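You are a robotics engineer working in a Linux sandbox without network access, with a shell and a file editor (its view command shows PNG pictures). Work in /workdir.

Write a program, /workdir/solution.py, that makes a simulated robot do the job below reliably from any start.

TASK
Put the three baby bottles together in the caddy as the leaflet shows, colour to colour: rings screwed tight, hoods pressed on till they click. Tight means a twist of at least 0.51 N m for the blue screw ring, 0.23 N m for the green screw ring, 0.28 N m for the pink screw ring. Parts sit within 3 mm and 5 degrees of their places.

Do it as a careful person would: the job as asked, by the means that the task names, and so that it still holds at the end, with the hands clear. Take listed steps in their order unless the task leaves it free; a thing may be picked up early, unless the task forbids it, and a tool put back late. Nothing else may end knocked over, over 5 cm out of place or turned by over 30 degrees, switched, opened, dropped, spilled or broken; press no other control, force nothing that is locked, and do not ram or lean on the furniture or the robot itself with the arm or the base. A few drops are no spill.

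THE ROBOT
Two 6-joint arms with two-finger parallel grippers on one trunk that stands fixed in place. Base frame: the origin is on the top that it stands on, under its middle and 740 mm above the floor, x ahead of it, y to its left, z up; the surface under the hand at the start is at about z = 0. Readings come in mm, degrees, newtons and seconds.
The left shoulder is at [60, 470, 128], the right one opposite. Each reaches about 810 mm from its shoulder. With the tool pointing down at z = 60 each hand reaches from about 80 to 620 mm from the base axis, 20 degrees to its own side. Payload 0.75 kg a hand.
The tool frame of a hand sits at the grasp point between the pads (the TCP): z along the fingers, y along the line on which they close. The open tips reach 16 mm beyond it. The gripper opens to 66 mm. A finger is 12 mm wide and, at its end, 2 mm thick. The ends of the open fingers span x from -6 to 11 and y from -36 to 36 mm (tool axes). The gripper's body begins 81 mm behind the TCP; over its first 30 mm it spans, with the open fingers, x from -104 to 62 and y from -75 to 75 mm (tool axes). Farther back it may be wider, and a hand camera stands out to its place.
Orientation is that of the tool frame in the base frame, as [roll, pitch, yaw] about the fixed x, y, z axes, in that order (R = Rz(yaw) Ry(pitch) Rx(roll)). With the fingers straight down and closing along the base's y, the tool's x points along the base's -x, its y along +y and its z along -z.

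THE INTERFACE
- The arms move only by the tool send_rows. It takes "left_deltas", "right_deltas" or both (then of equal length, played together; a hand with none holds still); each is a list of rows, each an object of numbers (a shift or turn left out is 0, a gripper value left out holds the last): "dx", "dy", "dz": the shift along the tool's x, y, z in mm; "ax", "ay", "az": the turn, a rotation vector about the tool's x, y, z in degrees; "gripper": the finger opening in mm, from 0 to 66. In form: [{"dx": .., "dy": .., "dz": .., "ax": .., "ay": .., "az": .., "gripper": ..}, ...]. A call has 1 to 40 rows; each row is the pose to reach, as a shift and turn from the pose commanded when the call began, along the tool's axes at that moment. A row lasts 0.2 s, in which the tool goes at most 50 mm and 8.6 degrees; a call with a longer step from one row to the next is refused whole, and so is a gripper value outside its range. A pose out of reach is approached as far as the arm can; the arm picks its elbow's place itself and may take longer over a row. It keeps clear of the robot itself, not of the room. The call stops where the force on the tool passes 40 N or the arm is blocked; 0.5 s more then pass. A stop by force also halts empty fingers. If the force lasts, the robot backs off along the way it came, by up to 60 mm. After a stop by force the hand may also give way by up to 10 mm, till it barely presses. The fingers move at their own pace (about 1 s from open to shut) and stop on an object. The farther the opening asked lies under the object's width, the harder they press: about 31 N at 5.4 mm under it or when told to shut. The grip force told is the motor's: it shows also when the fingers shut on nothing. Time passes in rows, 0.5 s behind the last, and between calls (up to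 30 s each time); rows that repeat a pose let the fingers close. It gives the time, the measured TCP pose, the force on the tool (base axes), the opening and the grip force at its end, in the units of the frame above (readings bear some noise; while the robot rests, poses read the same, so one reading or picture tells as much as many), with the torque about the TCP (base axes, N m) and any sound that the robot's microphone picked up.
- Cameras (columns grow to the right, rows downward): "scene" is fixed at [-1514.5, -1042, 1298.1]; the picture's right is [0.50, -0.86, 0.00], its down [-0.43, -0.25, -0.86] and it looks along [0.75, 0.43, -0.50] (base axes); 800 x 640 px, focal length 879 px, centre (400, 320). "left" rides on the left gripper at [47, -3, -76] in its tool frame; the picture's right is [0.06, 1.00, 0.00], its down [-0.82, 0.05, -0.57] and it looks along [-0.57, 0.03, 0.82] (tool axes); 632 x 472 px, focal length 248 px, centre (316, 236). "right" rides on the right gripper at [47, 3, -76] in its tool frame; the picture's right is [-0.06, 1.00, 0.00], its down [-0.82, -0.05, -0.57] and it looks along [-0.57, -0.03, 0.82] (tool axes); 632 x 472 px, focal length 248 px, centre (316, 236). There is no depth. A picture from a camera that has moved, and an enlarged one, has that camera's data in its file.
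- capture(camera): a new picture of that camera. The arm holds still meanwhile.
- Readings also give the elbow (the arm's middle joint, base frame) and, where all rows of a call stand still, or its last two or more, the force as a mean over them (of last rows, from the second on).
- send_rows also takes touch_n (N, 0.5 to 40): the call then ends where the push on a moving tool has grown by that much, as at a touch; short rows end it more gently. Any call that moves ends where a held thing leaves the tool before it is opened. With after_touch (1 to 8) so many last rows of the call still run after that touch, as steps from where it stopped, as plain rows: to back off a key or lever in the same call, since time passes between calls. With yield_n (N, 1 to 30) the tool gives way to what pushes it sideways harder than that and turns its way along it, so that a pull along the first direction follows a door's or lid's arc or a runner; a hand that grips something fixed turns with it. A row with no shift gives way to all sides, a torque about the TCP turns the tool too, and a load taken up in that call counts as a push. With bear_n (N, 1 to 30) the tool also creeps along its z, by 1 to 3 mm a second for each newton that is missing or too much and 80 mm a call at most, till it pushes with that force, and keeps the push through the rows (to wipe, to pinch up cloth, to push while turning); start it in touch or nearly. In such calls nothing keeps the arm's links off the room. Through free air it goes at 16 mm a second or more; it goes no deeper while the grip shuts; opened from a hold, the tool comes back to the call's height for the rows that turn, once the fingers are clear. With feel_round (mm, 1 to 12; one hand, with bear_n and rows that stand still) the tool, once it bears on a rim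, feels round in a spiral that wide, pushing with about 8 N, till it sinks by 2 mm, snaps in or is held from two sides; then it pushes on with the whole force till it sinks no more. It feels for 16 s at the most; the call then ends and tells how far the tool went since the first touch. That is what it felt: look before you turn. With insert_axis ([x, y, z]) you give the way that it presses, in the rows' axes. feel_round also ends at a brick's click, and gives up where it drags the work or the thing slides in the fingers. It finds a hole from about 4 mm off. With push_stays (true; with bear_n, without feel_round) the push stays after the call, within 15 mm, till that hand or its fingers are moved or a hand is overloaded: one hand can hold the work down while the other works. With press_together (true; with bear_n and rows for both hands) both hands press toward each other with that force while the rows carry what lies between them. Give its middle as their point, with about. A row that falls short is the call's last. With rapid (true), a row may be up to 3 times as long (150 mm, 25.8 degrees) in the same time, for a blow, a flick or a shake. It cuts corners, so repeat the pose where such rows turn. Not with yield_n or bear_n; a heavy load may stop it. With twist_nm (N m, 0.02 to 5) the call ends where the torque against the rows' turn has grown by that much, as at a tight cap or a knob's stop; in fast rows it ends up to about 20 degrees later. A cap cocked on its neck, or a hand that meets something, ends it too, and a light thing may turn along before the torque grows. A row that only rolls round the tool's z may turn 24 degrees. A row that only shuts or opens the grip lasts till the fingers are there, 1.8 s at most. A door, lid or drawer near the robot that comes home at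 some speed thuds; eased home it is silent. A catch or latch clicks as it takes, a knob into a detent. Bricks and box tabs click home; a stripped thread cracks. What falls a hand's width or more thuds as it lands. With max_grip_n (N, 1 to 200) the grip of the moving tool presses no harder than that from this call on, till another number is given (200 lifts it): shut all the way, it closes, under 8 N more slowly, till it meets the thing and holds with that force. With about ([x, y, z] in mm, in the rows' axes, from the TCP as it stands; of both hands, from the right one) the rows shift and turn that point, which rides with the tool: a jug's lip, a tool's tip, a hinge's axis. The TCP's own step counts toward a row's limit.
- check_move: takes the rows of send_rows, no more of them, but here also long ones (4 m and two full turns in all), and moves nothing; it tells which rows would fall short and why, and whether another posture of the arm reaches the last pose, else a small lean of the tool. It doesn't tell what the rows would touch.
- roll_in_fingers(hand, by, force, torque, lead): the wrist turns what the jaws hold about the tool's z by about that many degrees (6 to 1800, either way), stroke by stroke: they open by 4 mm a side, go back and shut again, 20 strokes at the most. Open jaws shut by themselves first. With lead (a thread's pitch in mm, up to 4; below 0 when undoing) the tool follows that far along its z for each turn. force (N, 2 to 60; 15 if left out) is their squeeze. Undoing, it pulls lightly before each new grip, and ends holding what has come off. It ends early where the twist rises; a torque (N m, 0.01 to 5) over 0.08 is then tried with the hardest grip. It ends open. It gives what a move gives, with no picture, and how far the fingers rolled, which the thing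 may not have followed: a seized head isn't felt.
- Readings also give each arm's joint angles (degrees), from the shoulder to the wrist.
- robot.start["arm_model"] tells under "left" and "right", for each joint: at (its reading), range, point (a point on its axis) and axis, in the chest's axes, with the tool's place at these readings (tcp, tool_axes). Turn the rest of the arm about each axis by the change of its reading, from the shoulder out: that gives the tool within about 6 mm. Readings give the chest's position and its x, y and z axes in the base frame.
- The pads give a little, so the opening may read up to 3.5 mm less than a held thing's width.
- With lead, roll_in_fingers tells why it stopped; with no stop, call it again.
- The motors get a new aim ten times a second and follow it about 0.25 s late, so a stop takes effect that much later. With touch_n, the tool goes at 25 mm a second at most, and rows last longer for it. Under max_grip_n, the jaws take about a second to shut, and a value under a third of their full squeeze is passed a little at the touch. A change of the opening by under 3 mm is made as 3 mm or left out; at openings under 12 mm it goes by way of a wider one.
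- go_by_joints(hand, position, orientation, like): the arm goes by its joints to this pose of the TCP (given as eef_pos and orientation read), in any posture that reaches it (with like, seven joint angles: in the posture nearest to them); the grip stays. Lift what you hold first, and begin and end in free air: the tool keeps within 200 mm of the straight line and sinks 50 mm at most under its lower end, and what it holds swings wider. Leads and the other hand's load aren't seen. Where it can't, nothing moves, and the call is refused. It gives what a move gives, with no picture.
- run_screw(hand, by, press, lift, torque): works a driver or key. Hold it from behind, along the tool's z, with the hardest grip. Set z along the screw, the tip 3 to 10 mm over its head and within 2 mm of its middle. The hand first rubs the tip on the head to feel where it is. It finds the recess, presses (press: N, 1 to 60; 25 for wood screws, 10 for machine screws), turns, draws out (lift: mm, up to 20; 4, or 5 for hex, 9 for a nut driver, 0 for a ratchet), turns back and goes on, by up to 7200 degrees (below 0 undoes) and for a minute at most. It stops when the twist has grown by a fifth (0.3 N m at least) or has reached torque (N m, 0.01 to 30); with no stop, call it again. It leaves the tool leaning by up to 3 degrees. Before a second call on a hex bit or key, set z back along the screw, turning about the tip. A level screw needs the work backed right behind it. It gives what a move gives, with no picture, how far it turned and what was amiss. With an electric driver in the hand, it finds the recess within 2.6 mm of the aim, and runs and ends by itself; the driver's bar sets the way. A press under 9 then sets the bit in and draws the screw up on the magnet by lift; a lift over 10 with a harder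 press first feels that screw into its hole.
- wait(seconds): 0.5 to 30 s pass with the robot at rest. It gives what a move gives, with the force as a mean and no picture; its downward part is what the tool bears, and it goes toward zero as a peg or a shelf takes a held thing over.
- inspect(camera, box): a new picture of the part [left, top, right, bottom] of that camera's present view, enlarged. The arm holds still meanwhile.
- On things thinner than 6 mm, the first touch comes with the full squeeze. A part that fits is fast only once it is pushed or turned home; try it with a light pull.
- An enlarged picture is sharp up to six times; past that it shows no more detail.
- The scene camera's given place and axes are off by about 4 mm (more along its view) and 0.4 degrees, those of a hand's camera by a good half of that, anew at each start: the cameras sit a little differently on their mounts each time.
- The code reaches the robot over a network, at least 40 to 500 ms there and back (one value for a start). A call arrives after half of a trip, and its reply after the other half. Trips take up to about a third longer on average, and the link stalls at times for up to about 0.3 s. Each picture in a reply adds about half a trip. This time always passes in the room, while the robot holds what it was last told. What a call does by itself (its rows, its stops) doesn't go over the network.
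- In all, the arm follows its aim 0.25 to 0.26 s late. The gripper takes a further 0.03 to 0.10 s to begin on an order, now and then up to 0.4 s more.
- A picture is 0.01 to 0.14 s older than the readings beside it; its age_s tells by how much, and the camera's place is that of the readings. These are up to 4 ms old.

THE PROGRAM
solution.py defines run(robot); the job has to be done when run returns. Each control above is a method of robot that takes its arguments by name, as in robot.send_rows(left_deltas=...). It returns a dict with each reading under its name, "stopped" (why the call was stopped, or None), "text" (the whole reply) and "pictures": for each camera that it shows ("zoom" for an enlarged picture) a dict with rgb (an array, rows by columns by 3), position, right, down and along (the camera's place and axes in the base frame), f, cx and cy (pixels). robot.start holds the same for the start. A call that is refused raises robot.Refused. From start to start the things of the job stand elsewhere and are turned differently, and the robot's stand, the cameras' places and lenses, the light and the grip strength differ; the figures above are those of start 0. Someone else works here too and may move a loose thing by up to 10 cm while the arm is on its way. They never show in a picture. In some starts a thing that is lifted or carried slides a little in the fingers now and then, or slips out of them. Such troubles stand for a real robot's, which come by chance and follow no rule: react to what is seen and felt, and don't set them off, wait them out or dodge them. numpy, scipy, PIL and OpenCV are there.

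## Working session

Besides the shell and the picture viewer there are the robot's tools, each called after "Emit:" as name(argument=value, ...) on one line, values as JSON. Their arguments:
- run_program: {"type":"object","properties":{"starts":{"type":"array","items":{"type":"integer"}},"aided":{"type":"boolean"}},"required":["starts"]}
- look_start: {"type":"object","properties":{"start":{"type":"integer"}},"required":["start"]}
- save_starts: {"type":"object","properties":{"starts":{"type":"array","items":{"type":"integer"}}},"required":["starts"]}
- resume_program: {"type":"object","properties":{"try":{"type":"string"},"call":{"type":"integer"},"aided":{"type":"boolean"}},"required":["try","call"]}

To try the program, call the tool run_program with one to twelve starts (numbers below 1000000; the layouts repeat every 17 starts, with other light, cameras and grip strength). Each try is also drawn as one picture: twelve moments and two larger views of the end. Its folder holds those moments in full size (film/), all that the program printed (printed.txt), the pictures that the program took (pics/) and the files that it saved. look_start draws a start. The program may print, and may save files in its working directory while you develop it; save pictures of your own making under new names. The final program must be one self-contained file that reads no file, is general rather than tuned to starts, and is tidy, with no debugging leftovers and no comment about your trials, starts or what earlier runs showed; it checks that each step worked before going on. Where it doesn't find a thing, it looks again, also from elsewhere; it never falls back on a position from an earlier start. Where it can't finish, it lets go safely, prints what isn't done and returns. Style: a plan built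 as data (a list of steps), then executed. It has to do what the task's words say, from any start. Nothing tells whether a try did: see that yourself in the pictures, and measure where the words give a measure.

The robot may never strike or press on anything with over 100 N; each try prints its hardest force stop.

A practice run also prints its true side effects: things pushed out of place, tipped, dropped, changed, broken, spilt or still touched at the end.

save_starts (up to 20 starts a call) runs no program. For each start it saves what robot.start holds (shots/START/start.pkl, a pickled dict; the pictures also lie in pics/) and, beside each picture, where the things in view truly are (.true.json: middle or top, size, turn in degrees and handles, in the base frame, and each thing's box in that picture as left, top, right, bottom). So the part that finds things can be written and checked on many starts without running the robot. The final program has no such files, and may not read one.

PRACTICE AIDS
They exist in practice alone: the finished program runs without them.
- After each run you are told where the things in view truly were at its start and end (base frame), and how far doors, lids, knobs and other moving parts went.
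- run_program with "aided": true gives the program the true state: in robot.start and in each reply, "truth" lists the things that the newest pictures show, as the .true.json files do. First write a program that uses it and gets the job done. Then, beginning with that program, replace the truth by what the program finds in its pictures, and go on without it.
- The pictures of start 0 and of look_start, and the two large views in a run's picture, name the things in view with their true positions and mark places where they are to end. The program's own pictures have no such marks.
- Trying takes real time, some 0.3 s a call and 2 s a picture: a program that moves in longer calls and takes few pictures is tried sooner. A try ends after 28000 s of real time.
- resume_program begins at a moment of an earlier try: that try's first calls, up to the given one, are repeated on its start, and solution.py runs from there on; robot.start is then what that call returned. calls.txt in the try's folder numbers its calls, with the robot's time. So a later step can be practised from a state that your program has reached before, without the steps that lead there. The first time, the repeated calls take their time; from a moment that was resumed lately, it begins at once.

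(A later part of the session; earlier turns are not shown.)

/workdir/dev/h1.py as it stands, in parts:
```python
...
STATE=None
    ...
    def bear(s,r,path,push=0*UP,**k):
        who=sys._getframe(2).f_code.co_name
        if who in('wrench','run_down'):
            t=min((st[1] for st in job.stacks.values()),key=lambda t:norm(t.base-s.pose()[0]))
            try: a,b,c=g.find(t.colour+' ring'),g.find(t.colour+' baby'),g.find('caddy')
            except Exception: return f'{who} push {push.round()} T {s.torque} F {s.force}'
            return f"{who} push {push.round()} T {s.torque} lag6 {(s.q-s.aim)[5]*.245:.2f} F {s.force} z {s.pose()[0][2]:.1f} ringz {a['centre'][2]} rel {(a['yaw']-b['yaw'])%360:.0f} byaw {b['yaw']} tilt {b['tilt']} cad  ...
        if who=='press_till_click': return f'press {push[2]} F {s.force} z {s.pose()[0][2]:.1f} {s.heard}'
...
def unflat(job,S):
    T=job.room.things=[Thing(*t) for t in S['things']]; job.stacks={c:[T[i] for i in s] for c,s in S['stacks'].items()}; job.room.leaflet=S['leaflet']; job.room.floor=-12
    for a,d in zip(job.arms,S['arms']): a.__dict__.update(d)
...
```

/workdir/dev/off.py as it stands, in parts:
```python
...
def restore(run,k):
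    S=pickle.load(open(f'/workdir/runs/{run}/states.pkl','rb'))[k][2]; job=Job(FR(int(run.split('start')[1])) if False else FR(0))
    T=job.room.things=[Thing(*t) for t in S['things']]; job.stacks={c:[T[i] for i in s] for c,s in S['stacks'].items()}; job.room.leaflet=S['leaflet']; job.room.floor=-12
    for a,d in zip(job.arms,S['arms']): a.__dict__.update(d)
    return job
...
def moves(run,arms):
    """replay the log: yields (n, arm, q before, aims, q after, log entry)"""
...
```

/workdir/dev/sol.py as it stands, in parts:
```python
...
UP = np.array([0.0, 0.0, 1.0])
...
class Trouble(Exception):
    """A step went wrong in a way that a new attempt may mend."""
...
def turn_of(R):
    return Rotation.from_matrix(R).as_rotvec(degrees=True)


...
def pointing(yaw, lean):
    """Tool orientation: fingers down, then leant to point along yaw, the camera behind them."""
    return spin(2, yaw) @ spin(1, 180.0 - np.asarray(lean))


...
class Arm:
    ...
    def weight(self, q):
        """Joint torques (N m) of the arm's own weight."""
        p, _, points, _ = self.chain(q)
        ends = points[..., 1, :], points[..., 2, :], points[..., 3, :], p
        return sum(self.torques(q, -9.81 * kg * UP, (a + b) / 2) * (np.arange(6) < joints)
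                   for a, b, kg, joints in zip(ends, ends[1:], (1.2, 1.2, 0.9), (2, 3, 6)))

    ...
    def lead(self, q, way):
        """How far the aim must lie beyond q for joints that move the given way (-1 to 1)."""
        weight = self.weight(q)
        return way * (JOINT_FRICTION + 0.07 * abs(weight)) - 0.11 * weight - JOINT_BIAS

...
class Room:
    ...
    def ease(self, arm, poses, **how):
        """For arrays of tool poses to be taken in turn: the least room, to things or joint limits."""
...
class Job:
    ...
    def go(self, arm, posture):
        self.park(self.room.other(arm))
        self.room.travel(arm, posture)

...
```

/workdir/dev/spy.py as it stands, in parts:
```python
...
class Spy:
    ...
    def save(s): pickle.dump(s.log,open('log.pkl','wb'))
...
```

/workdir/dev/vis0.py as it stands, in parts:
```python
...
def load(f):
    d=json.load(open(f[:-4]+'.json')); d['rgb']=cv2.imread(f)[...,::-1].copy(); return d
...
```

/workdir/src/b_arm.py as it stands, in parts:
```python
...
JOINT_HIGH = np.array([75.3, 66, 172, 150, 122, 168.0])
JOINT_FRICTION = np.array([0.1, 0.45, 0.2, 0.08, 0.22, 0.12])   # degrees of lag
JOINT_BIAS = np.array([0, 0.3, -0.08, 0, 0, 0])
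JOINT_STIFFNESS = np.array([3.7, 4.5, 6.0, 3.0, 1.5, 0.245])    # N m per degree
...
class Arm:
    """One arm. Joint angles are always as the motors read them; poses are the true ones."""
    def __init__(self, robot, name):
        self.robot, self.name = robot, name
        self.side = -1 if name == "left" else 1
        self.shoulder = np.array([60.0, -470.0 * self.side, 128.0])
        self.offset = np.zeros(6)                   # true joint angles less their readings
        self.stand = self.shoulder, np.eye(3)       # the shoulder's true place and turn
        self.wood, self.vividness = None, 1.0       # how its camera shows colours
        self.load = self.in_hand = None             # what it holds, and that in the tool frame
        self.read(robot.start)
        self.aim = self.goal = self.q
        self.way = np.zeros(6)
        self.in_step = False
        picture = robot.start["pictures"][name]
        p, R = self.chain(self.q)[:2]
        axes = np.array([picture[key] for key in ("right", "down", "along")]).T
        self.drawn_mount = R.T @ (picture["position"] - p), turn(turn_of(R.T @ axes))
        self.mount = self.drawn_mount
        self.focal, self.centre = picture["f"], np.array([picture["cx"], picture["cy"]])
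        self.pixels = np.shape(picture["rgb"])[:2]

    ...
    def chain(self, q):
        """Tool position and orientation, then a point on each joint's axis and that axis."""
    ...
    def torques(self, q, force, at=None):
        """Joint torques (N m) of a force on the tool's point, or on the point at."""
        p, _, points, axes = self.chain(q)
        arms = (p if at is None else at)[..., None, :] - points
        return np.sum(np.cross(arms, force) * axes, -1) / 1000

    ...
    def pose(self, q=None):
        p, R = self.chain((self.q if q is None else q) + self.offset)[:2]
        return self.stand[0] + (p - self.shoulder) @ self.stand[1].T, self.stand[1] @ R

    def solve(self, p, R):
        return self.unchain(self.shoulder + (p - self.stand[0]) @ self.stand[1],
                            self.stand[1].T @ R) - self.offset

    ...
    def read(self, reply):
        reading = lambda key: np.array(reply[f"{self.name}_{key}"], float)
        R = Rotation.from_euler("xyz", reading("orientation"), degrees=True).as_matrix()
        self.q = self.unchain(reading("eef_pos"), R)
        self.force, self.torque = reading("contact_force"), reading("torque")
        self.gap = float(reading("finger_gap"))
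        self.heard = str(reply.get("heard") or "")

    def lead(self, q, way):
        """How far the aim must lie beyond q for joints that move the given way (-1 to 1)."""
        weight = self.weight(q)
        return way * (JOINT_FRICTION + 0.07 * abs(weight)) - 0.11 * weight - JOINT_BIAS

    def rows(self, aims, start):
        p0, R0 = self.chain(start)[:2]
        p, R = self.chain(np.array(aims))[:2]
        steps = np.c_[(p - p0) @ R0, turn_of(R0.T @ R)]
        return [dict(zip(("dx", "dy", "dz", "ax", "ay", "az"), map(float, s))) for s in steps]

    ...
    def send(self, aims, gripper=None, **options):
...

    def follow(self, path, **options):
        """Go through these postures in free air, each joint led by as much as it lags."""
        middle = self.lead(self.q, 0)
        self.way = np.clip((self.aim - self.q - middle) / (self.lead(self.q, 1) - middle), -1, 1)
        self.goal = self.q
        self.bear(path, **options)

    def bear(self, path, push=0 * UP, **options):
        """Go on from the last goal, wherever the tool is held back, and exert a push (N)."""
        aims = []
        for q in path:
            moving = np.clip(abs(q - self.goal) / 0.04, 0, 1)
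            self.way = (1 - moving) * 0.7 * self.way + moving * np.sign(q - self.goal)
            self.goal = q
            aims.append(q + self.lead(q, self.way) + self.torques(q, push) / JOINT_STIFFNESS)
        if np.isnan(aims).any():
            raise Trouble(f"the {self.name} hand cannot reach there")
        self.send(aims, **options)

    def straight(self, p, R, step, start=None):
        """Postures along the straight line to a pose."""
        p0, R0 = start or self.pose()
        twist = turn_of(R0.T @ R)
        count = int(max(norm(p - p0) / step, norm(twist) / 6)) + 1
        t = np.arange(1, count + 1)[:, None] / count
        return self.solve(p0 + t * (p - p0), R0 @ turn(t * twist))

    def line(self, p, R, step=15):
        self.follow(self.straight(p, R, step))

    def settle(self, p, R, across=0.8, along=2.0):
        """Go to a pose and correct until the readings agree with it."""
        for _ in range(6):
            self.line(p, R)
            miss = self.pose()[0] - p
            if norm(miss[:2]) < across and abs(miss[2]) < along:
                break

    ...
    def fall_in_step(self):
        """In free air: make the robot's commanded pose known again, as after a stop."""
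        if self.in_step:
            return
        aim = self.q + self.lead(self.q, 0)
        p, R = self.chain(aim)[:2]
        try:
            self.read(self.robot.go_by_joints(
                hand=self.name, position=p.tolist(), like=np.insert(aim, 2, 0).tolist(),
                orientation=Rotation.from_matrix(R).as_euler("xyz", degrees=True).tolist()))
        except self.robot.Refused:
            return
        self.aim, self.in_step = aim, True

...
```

```bash
cd /workdir; cat src/e_survey.py dev/spy.py dev/h1.py res.py build.py dev/lg.py dev/off.py
```

```text
# ---------------------------------------------------------------- the survey of the table

# Seen from the arm's foot: bearing toward the middle, distance, height, the tool's yaw and lean.
VIEWS = [(70, 290, 270, 0, -14), (68, 330, 330, 0, 15), (62, 400, 340, 70, 0), (50, 330, 380, -70, 14),
         (35, 450, 340, 20, 15), (25, 420, 290, 140, 12), (0, 380, 350, -10, 22), (-5, 280, 270, 0, -14)]
# Likely errors: the joints' offsets, the stand's shift and turn, the camera's shift and turn.
ARM_DOUBT = np.array([0.9, 0.6, 0.6, 2.5, 1.5, 2.5, 3, 3, 1.5, 0.25, 0.25, 0.1, 2.5, 2, 3, 0.3, 0.3, 0.3])


def view_posture(arm, view):
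    bearing, distance, height, yaw, lean = view
    return arm.unchain(arm.shoulder * [1, 1, 0] + distance * heading(arm.side * bearing) + height * UP,
                       pointing(arm.side * (bearing + yaw), lean))


def learn_colours(arm, pictures):
    """Note how this arm's camera shows the table and white things."""
    pixels = np.mgrid[4:pictures[0].rgb.shape[1]:8, 4:160:8].reshape(2, -1).T
    at = tuple(pixels.T[::-1])
    arm.wood = np.median(np.vstack([p.rgb[at][abs(p.ground(pixels)[:, 0] - 285) < 165] for p in pictures]), 0)
    cool, rosy, light = np.concatenate([np.array(p.tints())[:, p.hidden == 0] for p in pictures], 1)
    white = (cool > 0.2) & (abs(rosy) < 0.15) & (light > -0.4)
    arm.vividness *= np.clip(np.median((cool - 0.2 * light)[white]) / 0.36, 0.7, 1.4)


def finger_tips(pictures):
    """The pixels of the open fingers' upper corners, from what is dark in all the pictures."""
    light = np.median([p.maps["light"] for p in pictures], 0)
    first = pictures[0]
    for side in (-1, 1):
        corner = (FINGER_OUTLINE[0] + [0, first.gap / 2, 0]) * [1, side, 1]
        start = first.project(first.tool[0] + first.tool[1] @ corner)
        pixels = start + np.moveaxis(np.mgrid[-25:25:0.25, -25:25:0.25], 0, -1)
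        dark = (first.sample(light, pixels) < -0.7).astype(np.uint8)
        pixels = pixels[cv2.morphologyEx(dark, cv2.MORPH_OPEN, np.ones((5, 5))) > 0]
        if len(pixels):
            yield corner, pixels[np.argmin(pixels @ [side, 1])]


def calibrate(arms, pictures, things, matches):
    """Adjust the arms' errors and the things' places until all pictures agree.

    A match is a thing with the fit that a picture gave for it."""
    tips = [list(finger_tips([p for p in pictures if p.arm is arm])) for arm in arms]
    shot = np.array([pictures.index(fit.picture) for _, fit in matches])
    which = np.array([things.index(thing) for thing, _ in matches])
    seen = np.array([unit(fit.thing.middle - fit.picture.eye) @ fit.picture.axes for _, fit in matches])
    trust = np.array([fit.seen ** 3 * fit.support for _, fit in matches])[:, None]
    owner = np.array([arms.index(p.arm) for p in pictures])
    postures = np.array([p.q for p in pictures])
    middles = np.array([t.middle for t in things])
    cups = [i for i, t in enumerate(things) if t.kind == "cup"]
    sizes = np.cumsum([2 * len(ARM_DOUBT), 2 * len(things)])

    def apply(x):
        errors, shifts, wobble = np.split(x, sizes)
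        for arm, error in zip(arms, errors.reshape(2, -1) * ARM_DOUBT):
            arm.offset, move, lean, shift, twist = np.split(error, [6, 9, 12, 15])
            arm.stand = arm.shoulder + move, turn(lean)
            arm.mount = arm.drawn_mount[0] + shift, turn(twist) @ arm.drawn_mount[1]
        return 100 * np.insert(shifts.reshape(-1, 2), 2, 0, 1), 0.08 * wobble.reshape(-1, 6)

    def misses(x, blur):
        shifts, wobble = apply(x)
        eyes, axes, out = np.zeros((len(pictures), 3)), np.zeros((len(pictures), 3, 3)), [x]
        for index, arm in enumerate(arms):
            mine = owner == index
            eyes[mine], axes[mine] = arm.camera(*arm.pose(postures[mine] + wobble[mine]))
            camera = pictures[np.argmax(mine)]
            for corner, pixel in tips[index]:
                d = (corner - arm.mount[0]) @ arm.mount[1]
                out.append(camera.centre + camera.focal * d[:2] / d[2] - pixel)
        places = middles + shifts
        miss = trust * (np.einsum("ij,ijk->ik", unit(places[which] - eyes[shot]), axes[shot]) - seen) / blur
        size = norm(miss)[:, None] + 1e-9
        out.append((miss / size * 2 * np.sqrt(np.log1p(size ** 2 / 4))).ravel())
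        blue, green, pink = places[cups]
        out += [2 * (blue + pink - 2 * green), [2 * (norm(pink - blue) - 2 * CUP_PITCH)]]
        return np.concatenate(out)

    x = np.zeros(sizes[-1] + 6 * len(pictures))
    for blur in (0.04, 0.008, 0.002):
        x = least_squares(misses, x, args=(blur,), max_nfev=10).x
    for thing, shift in zip(things, apply(x)[0]):
        thing.base = thing.base + shift
    for picture in pictures:
        picture.place()


def densest(fits, radius):
    """The sightings that lie together with the greatest worth."""
    groups = [[f for f in fits if norm(f.thing.base - centre.thing.base) < radius] for centre in fits]
    return max(groups, key=lambda group: sum(f.worth for f in group), default=[])


def mean_thing(fits):
    weights = [f.worth / norm(f.thing.base - f.picture.eye) ** 2 for f in fits]
    spot = np.average([f.thing.base for f in fits], 0, weights)
    kind, colour = fits[0].thing.kind, fits[0].thing.colour
    return Thing(kind, colour, [*spot[:2], PLATE_TOP * (kind == "cup")])


def find_coloured(pictures):
    """The cups, bottles, rings and hoods, with the sightings that back them."""
    things, matches = [], []
    for colour in COLOURS:
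        fits = [fit for picture in pictures for fit in picture.sightings(colour)]
        for kind in ("cup", "bottle", "ring", "hood"):
            group = densest([f for f in fits if f.thing.kind == kind], 60)
            if group:
                things.append(mean_thing(group))
                matches += [(things[-1], fit) for fit in group]
    worth = lambda thing: sum(fit.worth for t, fit in matches if t is thing)
    cups = sorted((t for t in things if t.kind == "cup"), key=worth)
    if len(cups) < 2:
        raise Trouble("the caddy is not in sight")
    (i, a), (j, b) = ((COLOURS.index(t.colour), t) for t in cups[-2:])
    third = Thing("cup", COLOURS[3 - i - j], a.base + (b.base - a.base) * (3 - 2 * i - j) / (j - i))
    cups = sorted([a, b, third], key=lambda t: COLOURS.index(t.colour))
    things = cups + [t for t in things if t.kind != "cup"]
    return things, [(thing, fit) for thing, fit in matches if thing in things]


def find_teats(pictures, others, count):
    fits, teats = [fit for picture in pictures for fit in picture.sightings("cream")], []
    while len(teats) < count:
        fits = [f for f in fits if all(norm((f.thing.base - t.base)[:2]) > 45 for t in others + teats)]
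        if not fits:
            break
        teats.append(mean_thing(densest(fits, 15)))
    return teats


def find_leaflet(pictures):
    """The leaflet's foot: a line with wood before and beside it, and none seen behind it."""
    spots = np.insert(np.moveaxis(np.mgrid[340:700:5, -600:600:5], 0, -1), 2, 0, -1)
    wood = np.zeros(spots.shape[:2], np.float32)
    for picture in pictures:
        pixels = picture.project(spots)
        vote = np.where(picture.sample(picture.maps["wood"], pixels) > 0.5, 1.0, -0.2)
        wood += vote * (picture.sample(picture.hidden, pixels) == 0)
    wood = np.sign(wood)
    cells = np.insert(np.moveaxis(np.mgrid[-110:111:5, -270:271:5], 0, -1), 2, 0, -1)
    options = []
    for yaw in range(-20, 21):
        depth, aside = cells @ heading(yaw), abs(cells @ heading(yaw + 90)) - LEAFLET_WIDTH / 2
        pattern = np.where((depth > 0) & (aside < 0), -1.0, 1.0) * ((abs(depth) < 40) & (aside < 45))
        score = cv2.filter2D(wood, -1, pattern, borderType=cv2.BORDER_CONSTANT)[:54]
        options.append((score.max(), yaw, np.unravel_index(score.argmax(), score.shape)))
    _, yaw, cell = max(options)
    return spots[cell].astype(float), heading(yaw)


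def survey(room, pictures):
    """Calibrate the arms and note where everything stands."""
    for arm in room.arms:
        learn_colours(arm, [p for p in pictures if p.arm is arm])
    for picture in pictures:
        picture.classify()
    things, matches = find_coloured(pictures)
    calibrate(room.arms, pictures, things, matches)
    things += find_teats(pictures, things, 3)
    fits = [(thing, picture.fit([thing], [t for t in things if t is not thing], give=(3, 3, 3)))
            for picture in pictures for thing in things if norm(thing.base - picture.eye) < 750]
    calibrate(room.arms, pictures, things, [(t, f) for t, f in fits if f.seen > 0.55 and f.support > 0.55])
    room.things, room.leaflet, room.floor = things, find_leaflet(pictures), -12.0
import pickle
np.set_printoptions(precision=2,suppress=True,linewidth=170)
class Spy:
    def __init__(s,r):
        s._r=r; s.start=dict(r.start); s.Refused=r.Refused; s.log=[]; s.truth=r.start.get('truth'); s.n=0; s.pics=[]
    def __getattr__(s,name):
        def f(**k):
            r=getattr(s._r,name)(**k); s.n+=1; s.truth=r.get('truth',s.truth); s.last=r
            pics={c:{a:b for a,b in p.items() if a!='rgb'} for c,p in r.get('pictures',{}).items()}
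            s.log.append(dict(n=s.n,name=name,args=k,pics=pics,reply={a:b for a,b in r.items() if a!='pictures'}))
            return r
        return f
    def save(s): pickle.dump(s.log,open('log.pkl','wb'))
    def find(s,name,near=(0,0)):
        return min([t for t in s.truth if all(w in t['name'] for w in name.split())],key=lambda t:norm(np.array(t['centre'][:2])-near[:2]))
import base64,copy,time,traceback
STATE=None
def tname(t): return {'bottle':f'{t.colour} baby bottle','teat':'teat','ring':f'{t.colour} screw ring','hood':f'{t.colour} hood','cup':'caddy'}[t.kind]
def brief(t): return f"{t['centre']} yaw {t['yaw']} tilt {t['tilt']}"
def trace(g,job):
    def tr(t):
        try: return brief(g.find(tname(t),t.base))
        except Exception: return '?'
    def wrap(cls,name,show):
        f=getattr(cls,name)
        def w(s,*a,**k):
            r=f(s,*a,**k); x=show(s,r,*a,**k)
            if x: print(f'  [{g.n}]',x)
            return r
        setattr(cls,name,w)
    def shot(s,r,things,*a,**k):
        who=sys._getframe(2).f_code.co_name
        if not job.stacks or who in('sightings','notice'): return
        if not r.good or r.support<.6:
            im=cv2.resize(s.rgb.astype(np.uint8),None,fx=1.5,fy=1.5)
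            for u in s.contour(r.things)[1]*1.5: im[int(u[1]),int(u[0])]=(255,255,0)
            cv2.imwrite(f'fit_{g.n}_{things[-1].kind}.jpg',im[...,::-1])
        return f'fit {things[-1].kind} {who} sup {r.support:.2f} seen {r.seen:.2f} d {(r.thing.middle-things[0].middle).round(1)} -> {r.things[-1].middle.round(1)} tilt {r.thing.tilt:.1f} | {tr(r.things[-1])}'
    wrap(Picture,'fit',shot)
    wrap(Job,'pick',lambda s,r,arm,t,lean:f'picked {t} {arm.name} lean {lean} gap {arm.gap} | {tr(t)}')
    wrap(Job,'place',lambda s,r,arm,goal,u:f'placed {goal} at {goal.middle.round(1)} | {tr(goal)}'+(f' on {tr(u[min(1,len(u)-1)])}' if u else ''))
    wrap(Job,'choose_strokes',lambda s,r,st:f'strokes {r[0].name} lean {r[1]} {r[2][0]}..{r[2][-1]} wedge {r[3]}')
    def bear(s,r,path,push=0*UP,**k):
        who=sys._getframe(2).f_code.co_name
        if who in('wrench','run_down'):
            t=min((st[1] for st in job.stacks.values()),key=lambda t:norm(t.base-s.pose()[0]))
            try: a,b,c=g.find(t.colour+' ring'),g.find(t.colour+' baby'),g.find('caddy')
            except Exception: return f'{who} push {push.round()} T {s.torque} F {s.force}'
            return f"{who} push {push.round()} T {s.torque} lag6 {(s.q-s.aim)[5]*.245:.2f} F {s.force} z {s.pose()[0][2]:.1f} ringz {a['centre'][2]} rel {(a['yaw']-b['yaw'])%360:.0f} byaw {b['yaw']} tilt {b['tilt']} cad {c['centre'][:2]} {c['yaw']} {s.heard}"
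        if who=='press_till_click': return f'press {push[2]} F {s.force} z {s.pose()[0][2]:.1f} {s.heard}'
    wrap(Arm,'bear',bear)
    wrap(Arm,'relax',lambda s,r:s.load and f'relax miss {(s.pose()[0]+s.pose()[1]@s.in_hand.base).round(1)} F {s.force}')
    wrap(Arm,'read',lambda s,r,reply:(reply.get('heard') or reply.get('stopped')) and f"HEARD {reply.get('heard')} STOP {reply.get('stopped')}")
import sys
def flat(job):
    T=job.room.things; ix=lambda t:T.index(t)
    return dict(things=[(t.kind,t.colour,t.base,t.axis) for t in T],stacks={c:[ix(t) for t in s] for c,s in job.stacks.items()},leaflet=job.room.leaflet,
        arms=[{k:v for k,v in a.__dict__.items() if k not in('robot','load','in_hand')} for a in job.arms])
def unflat(job,S):
    T=job.room.things=[Thing(*t) for t in S['things']]; job.stacks={c:[T[i] for i in s] for c,s in S['stacks'].items()}; job.room.leaflet=S['leaflet']; job.room.floor=-12
    for a,d in zip(job.arms,S['arms']): a.__dict__.update(d)
def run(robot):
  g=Spy(robot); t0=time.time(); states={}
  try:
    if STATE:
        first,g.n,S=pickle.loads(base64.b64decode(STATE)); init=Arm.__init__
        Arm.__init__=lambda s,r,n:s.__dict__.update(robot=r,load=None,in_hand=None)
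    else: first=0
    job=Job(g); trace(g,job)
    if STATE: unflat(job,S)
    else: job.look_around(); print('survey',len(job.room.things),[a.offset.round(1) for a in job.arms])
    for k,(action,kind,colour) in list(enumerate(PLAN))[first:LAST]:
        states[k]=(g.n,0,copy.deepcopy(flat(job))); pickle.dump(states,open('states.pkl','wb'))
        print(f'== {k} {action} {kind} {colour} n={g.n} real {time.time()-t0:.0f}')
        getattr(job,action)(kind,colour)
    for a in job.arms: job.park(a)
  except Trouble as e: print('TROUBLE',e); traceback.print_exc(file=sys.stdout)
  finally: g.save(); print('calls',g.n,'real',round(time.time()-t0))
LAST=99
import sys,pickle,base64,os
# res.py run step [last] [harness]
run,k=sys.argv[1],int(sys.argv[2]); last=int(sys.argv[3]) if len(sys.argv)>3 else 99
n,_,S=pickle.load(open(f'/workdir/runs/{run}/states.pkl','rb'))[k]
open('/tmp/state.py','w').write(f'STATE={base64.b64encode(pickle.dumps((k,n,S)))!r}\nLAST={last}\n')
os.system('cd /workdir; python3 build.py dev/spy.py dev/h1.py /tmp/state.py '+' '.join(sys.argv[4:])); print('resume at call',n)
import sys,glob
# usage: build.py [extra.py ...]  -> solution.py (src/[a-y]_*.py + extras) and dev/sol.py (for offline import)
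src=''.join(open(f).read() for f in sorted(glob.glob('/workdir/src/[a-y]_*.py')))
src=src.rstrip('\n')+'\n'
open('/workdir/dev/sol.py','w').write(src)
if '-n' not in sys.argv: open('/workdir/solution.py','w').write(src+''.join('\n\n'+open(f).read() for f in sys.argv[1:]))
import sys; sys.path.insert(0,'/workdir/dev')
from off import *
run=sys.argv[1]; lo,hi=int(sys.argv[2]),int(sys.argv[3]); name=sys.argv[4] if len(sys.argv)>4 else None
st=pickle.load(open(f'/workdir/runs/{run}/states.pkl','rb')); job=restore(run,min(st))
np.set_printoptions(precision=1)
for l in pickle.load(open(f'/workdir/runs/{run}/log.pkl','rb')):
    if not lo<=l['n']<=hi: continue
    h=[k.split('_')[0] for k in l['args'] if k.endswith('deltas')]
    if l['name']=='send_rows':
        a=job.arms[h[0]=='right']; a.read(l['reply']); rows=l['args'][h[0]+'_deltas']; p,R=a.pose()
        tt=[(t['centre'],t['tilt']) for t in l['reply'].get('truth',[]) if name and all(w in t['name'] for w in name.split())]
        print(l['n'],h[0][0],len(rows),'p',p,'q',a.q,'F',a.force,'gap',a.gap,tt,l['reply']['stopped'] or '',a.heard)
    else: print(l['n'],l['name'],l['reply']['text'][:100] if l['name']=='check_move' else '')
from sol import *
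import pickle,truth_
np.set_printoptions(precision=1,suppress=True,linewidth=170)
class FR:
    def __init__(s,n): s.start=pickle.load(open(f'/workdir/shots/{n}/start.pkl','rb'))
def true_things(T):
    out=[];leaf=None
    for t in T:
        w=t['name'].split(); k=w[-1]; p=np.array([*t['centre'][:2],0.])
        if k in SECTIONS: out.append(Thing(k,w[0] if k!='teat' else 'cream',p))
        if k=='caddy': out+=[Thing('cup',c,p+heading(t['yaw'])*84*i+10*UP) for c,i in zip(COLOURS,(-1,0,1))]
        if k=='leaflet': n=heading(t['yaw']+90); leaf=(p-96.5*n,n)
    return out,leaf
def world(n):
    r=FR(n); arms=[Arm(r,'left'),Arm(r,'right')]; room=Room(arms)
    T=truth_.things(n%17); room.things,room.leaflet=true_things(T)
    room.floor=-12
    return room
import json,glob
def loadpic(f):
    d=json.load(open(f[:-4]+'.json')); d['rgb']=cv2.imread(f)[...,::-1].copy(); return d
def run_pics(run):
    return [(f.split('_')[-1][:-4],f) for f in sorted(glob.glob(f'/workdir/runs/{run}/pics/*.png')) if 'scene' not in f and '/000_' not in f and 'zoom' not in f]
def run_truth(run):
    out={}
    for l in pickle.load(open(f'/workdir/runs/{run}/log.pkl','rb'))[:56]:
        for t in l['reply'].get('truth',[]): out.setdefault((t['name'],tuple(t['centre'][:2])),t)
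    return list(out.values())
SURV=['025_start4','025_start12']+[f'026_start{n}' for n in (32,33,25,23,18,28)]
def sheet(ims,cols,w,name='v'):
    ims=[cv2.resize(i,(w,w*i.shape[0]//i.shape[1]),interpolation=cv2.INTER_AREA if w<i.shape[1] else cv2.INTER_CUBIC) for i in ims]; h=max(i.shape[0] for i in ims)
    out=np.zeros((h*-(-len(ims)//cols),w*cols,3),np.uint8)
    for k,i in enumerate(ims): out[k//cols*h:k//cols*h+i.shape[0],k%cols*w:k%cols*w+w]=i
    cv2.imwrite(f'/workdir/pics/{name}.png',out[...,::-1])
def survey_pics(run):
    n=int(run.split('start')[1]); r=FR(n); arms={h:Arm(r,h) for h in('left','right')}
    P=[Picture(arms[h],loadpic(f)) for h,f in run_pics(run)[:16]]
    for a in arms.values():
        learn_colours(a,[p for p in P if p.arm is a])
    for p in P: p.classify()
    return arms,P
def show_maps(p):
    m=dict(p.maps,hidden=p.hidden,cream=0*p.hidden); C=dict(pink=(255,60,160),blue=(40,100,255),green=(40,220,40),cream=(200,200,0),wood=(60,35,10),hidden=(0,60,60))
    return np.clip(sum(m[k][...,None]*np.array(c) for k,c in C.items()),0,255).astype(np.uint8)
def draw(p,things,im=None,scale=1,col=(255,255,0)):
    im=cv2.resize(p.rgb.astype(np.uint8),None,fx=scale,fy=scale,interpolation=cv2.INTER_CUBIC) if im is None else im
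    for t in things:
        if (t.middle-p.eye)@p.axes[:,2]<30: continue
        for u in p.project(t.outline(p.eye)[0])*scale:
            if 0<=u[0]<im.shape[1] and 0<=u[1]<im.shape[0]: im[int(u[1]),int(u[0])]=col
    return im
def calibrated(run):
    n=int(run.split('start')[1]); r=FR(n); arms={h:Arm(r,h) for h in('left','right')}
    cal,things,leaf=pickle.load(open(f'/tmp/cal_{run}.pkl','rb'))
    for h,a in arms.items(): a.offset,a.stand,a.mount,a.wood,a.vividness=cal[h]
    P=[Picture(arms[h],loadpic(f)) for h,f in run_pics(run)[:16]]
    for p in P: p.classify()
    room=Room(list(arms.values())); room.things=[t.copy() for t in things]; room.leaflet=leaf; room.floor=-12
    return room,P

Thing.copy=lambda t:t.moved(0)
def restore(run,k):
    S=pickle.load(open(f'/workdir/runs/{run}/states.pkl','rb'))[k][2]; job=Job(FR(int(run.split('start')[1])) if False else FR(0))
    T=job.room.things=[Thing(*t) for t in S['things']]; job.stacks={c:[T[i] for i in s] for c,s in S['stacks'].items()}; job.room.leaflet=S['leaflet']; job.room.floor=-12
    for a,d in zip(job.arms,S['arms']): a.__dict__.update(d)
    return job
def pic(job,run,i,gap=66):
    h,f=run_pics(run)[i]; a=job.arms[h=='right']; a.gap=gap; p=Picture(a,loadpic(f)); p.classify(); return p
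def moves(run,arms):
    """replay the log: yields (n, arm, q before, aims, q after, log entry)"""
    for l in pickle.load(open(f'/workdir/runs/{run}/log.pkl','rb')):
        if l['name']=='go_by_joints':
            a=arms[l['args']['hand']=='right']; a.aim=np.delete(l['args']['like'],2); a.read(l['reply'])
        if l['name']=='send_rows':
            h=[k.split('_')[0] for k in l['args'] if k.endswith('deltas')][0]; a=arms[h=='right']; q0=a.q; p0,R0=a.chain(a.aim)[:2]
            rows=np.array([[r[k] for k in('dx','dy','dz','ax','ay','az')] for r in l['args'][h+'_deltas']])
            aims=np.vstack([a.aim,a.unchain(p0+rows[:,:3]@R0.T,R0@turn(rows[:,3:]))]); a.aim=aims[-1]; a.read(l['reply'])
            yield l['n'],a,q0,aims,a.q,l
```

```bash
cd /workdir; cat > dev/t9.py <<'E'
import sys; sys.path.insert(0,'/workdir/dev')
from off import *
run=sys.argv[1]
job=restore(run,min(pickle.load(open(f'/workdir/runs/{run}/states.pkl','rb'))))
np.set_printoptions(precision=2,suppress=True,linewidth=200)
for n,a,q0,aims,q1,l in moves(run,job.arms):
    if not int(sys.argv[2])<=n<=int(sys.argv[3]): continue
    w=a.weight(q1); mid=a.lead(q1,0)
    print(n,a.name[0],len(aims)-1,'dq',q1-q0,'last',aims[-1]-aims[-2],'lag',aims[-1]-q1-mid,'w',w[[1,2,4]])
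E
python3 dev/t9.py 029_start14 0 200; ls runs/029_start14; cat runs/029_start14/printed.txt | head -30
```

```text
54 r 9 dq [ 38.72 -12.25  39.04   4.47 -60.01  -8.03] last [ 4.87 -1.53  4.91  0.55 -7.52 -1.01] lag [ 0.34 -1.    0.71  0.01 -0.31 -0.16] w [3.45 4.42 0.29]
56 r 1 dq [ 0.41  1.15  0.91 -0.17 -2.39 -0.09] last [ 0.14  2.83  0.66 -0.14 -2.11  0.06] lag [ 0.07  0.69  0.45  0.04 -0.03 -0.01] w [3.56 4.37 0.3 ]
57 r 4 dq [ 0.27  7.32  2.1   0.56 -9.33 -0.54] last [ 0.08  1.99  0.43  0.16 -2.38 -0.08] lag [ 0.18  0.91  0.66  0.04 -0.54  0.21] w [4.25 4.03 0.3 ]
58 r 1 dq [ 0.3   1.5   0.34 -0.17 -1.78  0.89] last [ 0.06  1.4   0.25  0.09 -1.65  0.16] lag [-0.05  0.82  0.56  0.3  -0.41 -0.52] w [4.39 3.95 0.3 ]
59 r 1 dq [ 0.05  0.12  0.1  -0.04 -0.33  0.16] last [ 0.  0. -0. -0.  0.  0.] lag [-0.1   0.7   0.46  0.34 -0.07 -0.68] w [4.4  3.95 0.3 ]
60 r 4 dq [-0.42 -3.82 -3.78 -0.09  7.64 -0.34] last [-0.05 -0.86 -1.05 -0.05  1.93 -0.05] lag [ 0.11 -0.79 -0.59 -0.23  0.41  0.05] w [4.15 4.24 0.3 ]
62 r 13 dq [ 26.4   49.61 -75.3    0.59  26.06  -2.59] last [ 2.03  3.75 -5.71  0.04  1.96 -0.2 ] lag [ 0.13  0.53  0.49  0.01 -0.28 -0.1 ] w [10.82  4.71  0.29]
64 r 1 dq [ 0.07  0.11  1.   -0.16 -1.34  0.04] last [ 0.06 -2.33  1.91 -0.15 -1.82  0.03] lag [ 0.12 -1.91  1.4   0.02 -0.76 -0.11] w [10.83  4.71  0.3 ]
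65 r 1 dq [ 0.11 -0.06  2.14  0.05 -2.18 -0.07] last [-0.01  0.19  1.95  0.23 -2.14 -0.19] lag [ 0.   -1.65  1.21  0.2  -0.72 -0.23] w [10.82  4.7   0.3 ]
66 r 1 dq [ 0.03 -0.05  0.1  -0.06 -0.17 -0.05] last [-0.19 -0.    0.   -0.    0.   -0.  ] lag [-0.22 -1.61  1.11  0.26 -0.55 -0.18] w [10.81  4.7   0.3 ]
67 r 1 dq [-0.01 -0.02  0.02  0.    0.   -0.01] last [ 0. -0. -0. -0.  0.  0.] lag [-0.21 -1.58  1.08  0.26 -0.55 -0.17] w [10.81  4.7   0.3 ]
68 r 1 dq [-0.01 -0.02  0.02  0.    0.   -0.01] last [ 0. -0.  0. -0.  0.  0.] lag [-0.21 -1.56  1.06  0.26 -0.55 -0.17] w [10.81  4.7   0.3 ]
69 r 1 dq [-0.01 -0.02  0.02  0.    0.   -0.01] last [ 0. -0. -0. -0.  0.  0.] lag [-0.2  -1.53  1.03  0.25 -0.55 -0.16] w [10.81  4.7   0.3 ]
70 r 1 dq [-0.01 -0.03  0.01  0.    0.02 -0.  ] last [0. 0. 0. 0. 0. 0.] lag [-0.19 -1.51  1.02  0.25 -0.57 -0.16] w [10.81  4.7   0.3 ]
71 r 6 dq [-0.09 -0.74  3.95  0.52 -5.78 -0.6 ] last [-0.01  0.2   0.77  0.06 -0.99 -0.08] lag [-0.07  2.79  1.77 -0.07 -0.62  0.03] w [10.75  4.71  0.34]
calls.txt
film
film.png
log.pkl
pics
printed.txt
solution.py
states.pkl
== 0 put bottle blue n=52 real 0
  [55] fit bottle locate sup 0.97 seen 1.00 d [0.1 0.3 0.4] -> [ 331.  -276.    53.2] tilt 0.1 | [330.0, -273.0, 53.0] yaw 10.0 tilt 0
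  [60] picked blue bottle right lean 20 gap 48.6 | [330.0, -273.0, 88.0] yaw 11.0 tilt 0
  [63] fit bottle see_load sup 0.77 seen 0.81 d [-0.  -0.5  0.7] -> [341.9  58.3 111.1] tilt 0.5 | [339.0, 61.0, 110.0] yaw 41.0 tilt 0
  [63] fit cup locate sup 0.91 seen 0.58 d [0.2 1.2 0.2] -> [341.8  56.6  22.2] tilt 0.0 | [332.0, -25.0, 17.0] yaw -94.0 tilt 0
TROUBLE the blue bottle stays 21 mm above its place
Traceback (most recent call last):
  File "solution.py", line 1394, in run
    getattr(job,action)(kind,colour)
    ~~~~~~~~~~~~~~~~~~~^^^^^^^^^^^^^
  File "solution.py", line 1209, in put
    self.place(arm, goal, stack)
    ~~~~~~~~~~^^^^^^^^^^^^^^^^^^
  File "solution.py", line 1346, in w
    r=f(s,*a,**k); x=show(s,r,*a,**k)
  File "solution.py", line 1170, in place
    raise Trouble(f"the {thing} stays {high:.0f} mm above its place")
<run_path>.Trouble: the blue bottle stays 21 mm above its place
calls 71 real 32
```

```bash
cd /workdir; python3 - <<'E'
import re
s=open('src/b_arm.py').read()
s=s.replace("JOINT_FRICTION = np.array([0.1, 0.45, 0.2, 0.08, 0.22, 0.12]) ","JOINT_FRICTION = np.array([0.18, 0.45, 0.2, 0.15, 0.27, 0.25]) ")
s=s.replace("""        self.way = np.zeros(6)
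        self.in_step""","""        self.way = np.zeros(6)                      # which way each joint moved last
        self.trim = self.drag = np.zeros(6)         # lag and friction beyond the usual
        self.in_step""")
a=s.index("    def lead(self"); b=s.index("    def rows(self")
s=s[:a]+'''    def lead(self, q, way):
        """How far the aim must lie beyond q for joints that move the given way (-1 to 1)."""
        weight = self.weight(q)
        friction = JOINT_FRICTION + 0.07 * abs(weight) + self.drag
        return way * friction - 0.11 * weight - JOINT_BIAS + self.trim

'''+s[b:]
a=s.index("    def follow(self"); b=s.index("    def straight(self")
s=s[:a]+'''    def bear(self, path, push=0 * UP, **options):
        """Go on from the last goal, wherever the tool is held back, and exert a push (N)."""
        aims = []
        for q in path:
            moving = np.clip(abs(q - self.goal) / 0.04, 0, 1)
            self.way = (1 - moving) * self.way + moving * np.sign(q - self.goal)
            self.goal = q
            aims.append(q + self.lead(q, self.way) + self.torques(q, push) / JOINT_STIFFNESS)
        if np.isnan(aims).any():
            raise Trouble(f"the {self.name} hand cannot reach there")
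        self.send(aims + aims[-1:] * 2, **options)

    def follow(self, path, **options):
        """Go through these postures in free air, and learn from where the joints come to rest."""
        self.goal = self.q
        self.bear(path, **options)
        miss = np.clip(self.goal - self.q, -1.5, 1.5)
        drag = np.clip(self.drag + 0.25 * miss * self.way, -0.5 * JOINT_FRICTION, JOINT_FRICTION)
        self.trim = self.trim + miss - self.way * (drag - self.drag)
        self.drag, self.goal = drag, self.q

'''+s[b:]
s=s.replace("        for _ in range(6):\n            self.line(p, R)","        for _ in range(8):\n            self.line(p, R)")
s=s.replace("""        aim = self.q + self.lead(self.q, 0)
        p, R = self.chain(aim)[:2]""","""        self.trim = self.way = np.zeros(6)
        aim = self.q + self.lead(self.q, 0)
        p, R = self.chain(aim)[:2]""")
open('src/b_arm.py','w').write(s)
s=open('dev/h1.py').read()
s=s.replace("lambda s,r,n:s.__dict__.update(robot=r,load=None,in_hand=None)","lambda s,r,n:s.__dict__.update(robot=r,load=None,in_hand=None,trim=np.zeros(6),drag=np.zeros(6))")
open('dev/h1.py','w').write(s)
E
cat > dev/x1.py <<'E'
def run(robot):
  g=Spy(robot)
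  first,g.n,S=pickle.loads(base64.b64decode(STATE))
  Arm.__init__=lambda s,r,n:s.__dict__.update(robot=r,load=None,in_hand=None,trim=np.zeros(6),drag=np.zeros(6))
  job=Job(g); unflat(job,S); arm=job.arms[1]; rng=np.random.default_rng(1)
  try:
    for spot,yaw,lean in [((340,57,170),60,20),((330,-270,170),30,0),((250,-100,170),100,10),((380,-420,170),-20,30),((300,0,170),120,0)]:
        p,R=np.array(spot,float),pointing(yaw,lean)
        if job.room.ease(arm,[(p[None],R[None])])[0]<0: print('skip',spot); continue
        job.go(arm,arm.solve(p+[20,-20,20],R)); print(spot,'q',arm.q.round(),'travel miss',(arm.pose()[0]-p-[20,-20,20]).round(1))
        for rep in range(2):
            arm.line(p,R); print('  over',(arm.pose()[0]-p).round(1))
            for i in range(5):
                arm.line(p-12*UP,R); print('   ',i,(arm.pose()[0]-p+12*UP).round(1),turn_of(arm.pose()[1]@R.T).round(1),'trim',arm.trim,'drag',arm.drag)
            arm.bear(arm.straight(p-24*UP,R,6)); print('  down',(arm.pose()[0]-p+24*UP).round(1))
            arm.line(p+rng.normal(size=3)*15+25*UP,R)
  finally: g.save()
E
python3 res.py 028_start14 0 99 dev/x1.py
```

```text
resume at call 52
```

Emit:
resume_program(try="runs/028_start14", call=52, aided=true)

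```text
start 14: the program ran to its end; ended at 203 s after 90 calls; force stops 0; side effects: none; picture: runs/030_start14/film.png
truly, at the start (base frame, mm): bottle caddy middle [332.0, -25.0, 17.0], turned -94.0 degrees; blue baby bottle middle [330.0, -273.0, 53.0], turned 10.0 degrees; bottle teat middle [256.0, 233.0, 20.0], turned -163.0 degrees; green baby bottle middle [176.0, -80.0, 53.0], turned -137.0 degrees; bottle teat middle [197.0, 5.0, 20.0], turned 69.0 degrees; pink baby bottle middle [435.0, -298.0, 53.0], turned -64.0 degrees; bottle teat middle [230.0, 109.0, 20.0], turned -54.0 degrees; blue screw ring middle [397.0, 216.0, 8.0], turned 137.0 degrees; blue bottle hood middle [229.0, -277.0, 26.0], turned -165.0 degrees; green screw ring middle [432.0, 102.0, 8.0], turned 38.0 degrees; green bottle hood middle [364.0, -540.0, 26.0], turned -125.0 degrees; pink screw ring middle [418.0, 372.0, 8.0], turned -166.0 degrees; pink bottle hood middle [346.0, -369.0, 26.0], turned 48.0 degrees; baby bottle leaflet middle [602.0, 36.0, 133.0], turned -94.0 degrees
truly, at the end (base frame, mm): bottle caddy middle [332.0, -25.0, 17.0], turned -94.0 degrees; blue baby bottle middle [330.0, -273.0, 53.0], turned 10.0 degrees; bottle teat middle [256.0, 233.0, 20.0], turned -163.0 degrees; green baby bottle middle [176.0, -80.0, 53.0], turned -137.0 degrees; bottle teat middle [197.0, 5.0, 20.0], turned 69.0 degrees; pink baby bottle middle [435.0, -298.0, 53.0], turned -64.0 degrees; bottle teat middle [230.0, 109.0, 20.0], turned -54.0 degrees; blue screw ring middle [397.0, 216.0, 8.0], turned 137.0 degrees; blue bottle hood middle [229.0, -277.0, 26.0], turned -165.0 degrees; green screw ring middle [432.0, 102.0, 8.0], turned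 38.0 degrees; pink screw ring middle [418.0, 372.0, 8.0], turned -166.0 degrees; pink bottle hood middle [346.0, -369.0, 26.0], turned 48.0 degrees; baby bottle leaflet middle [602.0, 36.0, 133.0], turned -94.0 degrees
]
    2 [0.8 0.9 0.4] [-0.4 -0.2  0.6] trim [ 0.13 -0.04  0.12 -0.03  0.13  0.35] drag [-0.09 -0.   -0.04 -0.07 -0.14 -0.12]
    3 [ 0.1  0.3 -0. ] [ 0.1 -0.1 -0.2] trim [ 0.07 -0.06  0.12  0.03  0.16 -0.05] drag [-0.07  0.01 -0.04 -0.05 -0.13 -0.12]
    4 [-0.3  0.  -0. ] [-0.   0.1 -0.2] trim [-0.   -0.09  0.16  0.11 -0.02 -0.29] drag [-0.05  0.01 -0.04 -0.03 -0.14 -0.05]
  down [ 0.5 -0.7 -0.5]
  over [-1.  -1.7  0.2]
    0 [ 0.5 -0.2 -0.2] [ 0.  -0.1 -0.2] trim [ 0.25 -0.03  0.02 -0.15  0.04 -0.01] drag [-0.08  0.13 -0.09 -0.05 -0.14 -0.05]
    1 [-1.2 -0.4  0.3] [-0.1  0.2  0.2] trim [ 0.29  0.13 -0.04 -0.36 -0.16  0.42] drag [-0.07  0.08 -0.1  -0.07 -0.14 -0.12]
    2 [ 0.7  0.8 -0. ] [ 0.1 -0.1  0.3] trim [ 0.3   0.08 -0.   -0.47  0.11  0.62] drag [-0.06  0.06 -0.1  -0.04 -0.14 -0.06]
    3 [-0.3 -0.4  0.3] [-0.1  0.1 -0.2] trim [ 0.27  0.07  0.07 -0.4  -0.16  0.5 ] drag [-0.07  0.07 -0.08 -0.06 -0.14 -0.1 ]
    4 [-0.3 -0.3  0.4] [-0.1  0.1 -0.3] trim [ 0.2   0.05  0.16 -0.3  -0.42  0.26] drag [-0.05  0.07 -0.05 -0.02 -0.05 -0.02]
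  down [ 1.5  0.4 -0.2]
(300, 0, 170) q [ 60.  36.  43.   1. 101. -61.] travel miss [ 1.4 -0.8 -1.7]
  over [ 0.1 -0.1 -1. ]
    0 [-0.3 -0.5  1.1] [ 0.  -0.5  0.1] trim [ 0.02  0.01 -0.25  0.12 -0.01  0.02] drag [-0.07 -0.1  -0.1  -0.06 -0.06 -0.09]
    1 [ 0.8 -0.3  2.6] [0.1 0.2 0. ] trim [ 0.17 -0.05  0.4  -0.08 -0.47  0.14] drag [-0.09 -0.12 -0.1  -0.07 -0.14 -0.12]
    2 [-0.8 -0.5 -2.2] [-0.   0.1  0. ] trim [ 0.14  0.12 -0.43 -0.11  0.05  0.13] drag [-0.09 -0.18 -0.1  -0.06 -0.14 -0.12]
    3 [-0.7 -0.2 -0.4] [ 0.1 -0.1  0. ] trim [ 0.07  0.33 -0.83 -0.05  0.32  0.08] drag [-0.08 -0.11  0.04 -0.07 -0.04 -0.12]
    4 [0.3 0.3 2.1] [ 0.3 -0.3  0. ] trim [ 0.04  0.51 -0.86  0.05  0.46  0.07] drag [-0.07 -0.05  0.04 -0.04  0.   -0.12]
  down [0.2 0.3 0.1]
  over [-0.5 -0.3 -0.1]
    0 [-0.1 -0.9 -0.7] [-0.4  0.1  0. ] trim [ 0.08 -0.07 -0.01  0.1  -0.29  0.04] drag [-0.01  0.17  0.2  -0.   -0.04 -0.08]
    1 [-0.3 -0.  -0.4] [ 0.3  0.1 -0.1] trim [ 0.13  0.12 -0.38 -0.08  0.04  0.01] drag [-0.02  0.1   0.07 -0.06 -0.14 -0.08]
    2 [-0.8  1.4 -0.2] [ 0.4 -0.   0.2] trim [ 0.06  0.19 -0.53 -0.19  0.37  0.11] drag [-0.05  0.13  0.12 -0.03 -0.02 -0.1 ]
    3 [0.  0.3 0.1] [-0.1 -0.1  0. ] trim [ 0.03  0.08 -0.33 -0.12  0.24  0.09] drag [-0.03  0.09  0.06 -0.05 -0.07 -0.11]
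    4 [ 0.8 -0.7  0.1] [-0.1  0.  -0.1] trim [ 0.11  0.03 -0.23 -0.08  0.08  0.1 ] drag [-0.06  0.11  0.09 -0.04 -0.02 -0.11]
  down [-1.   0.7  0.7]
```

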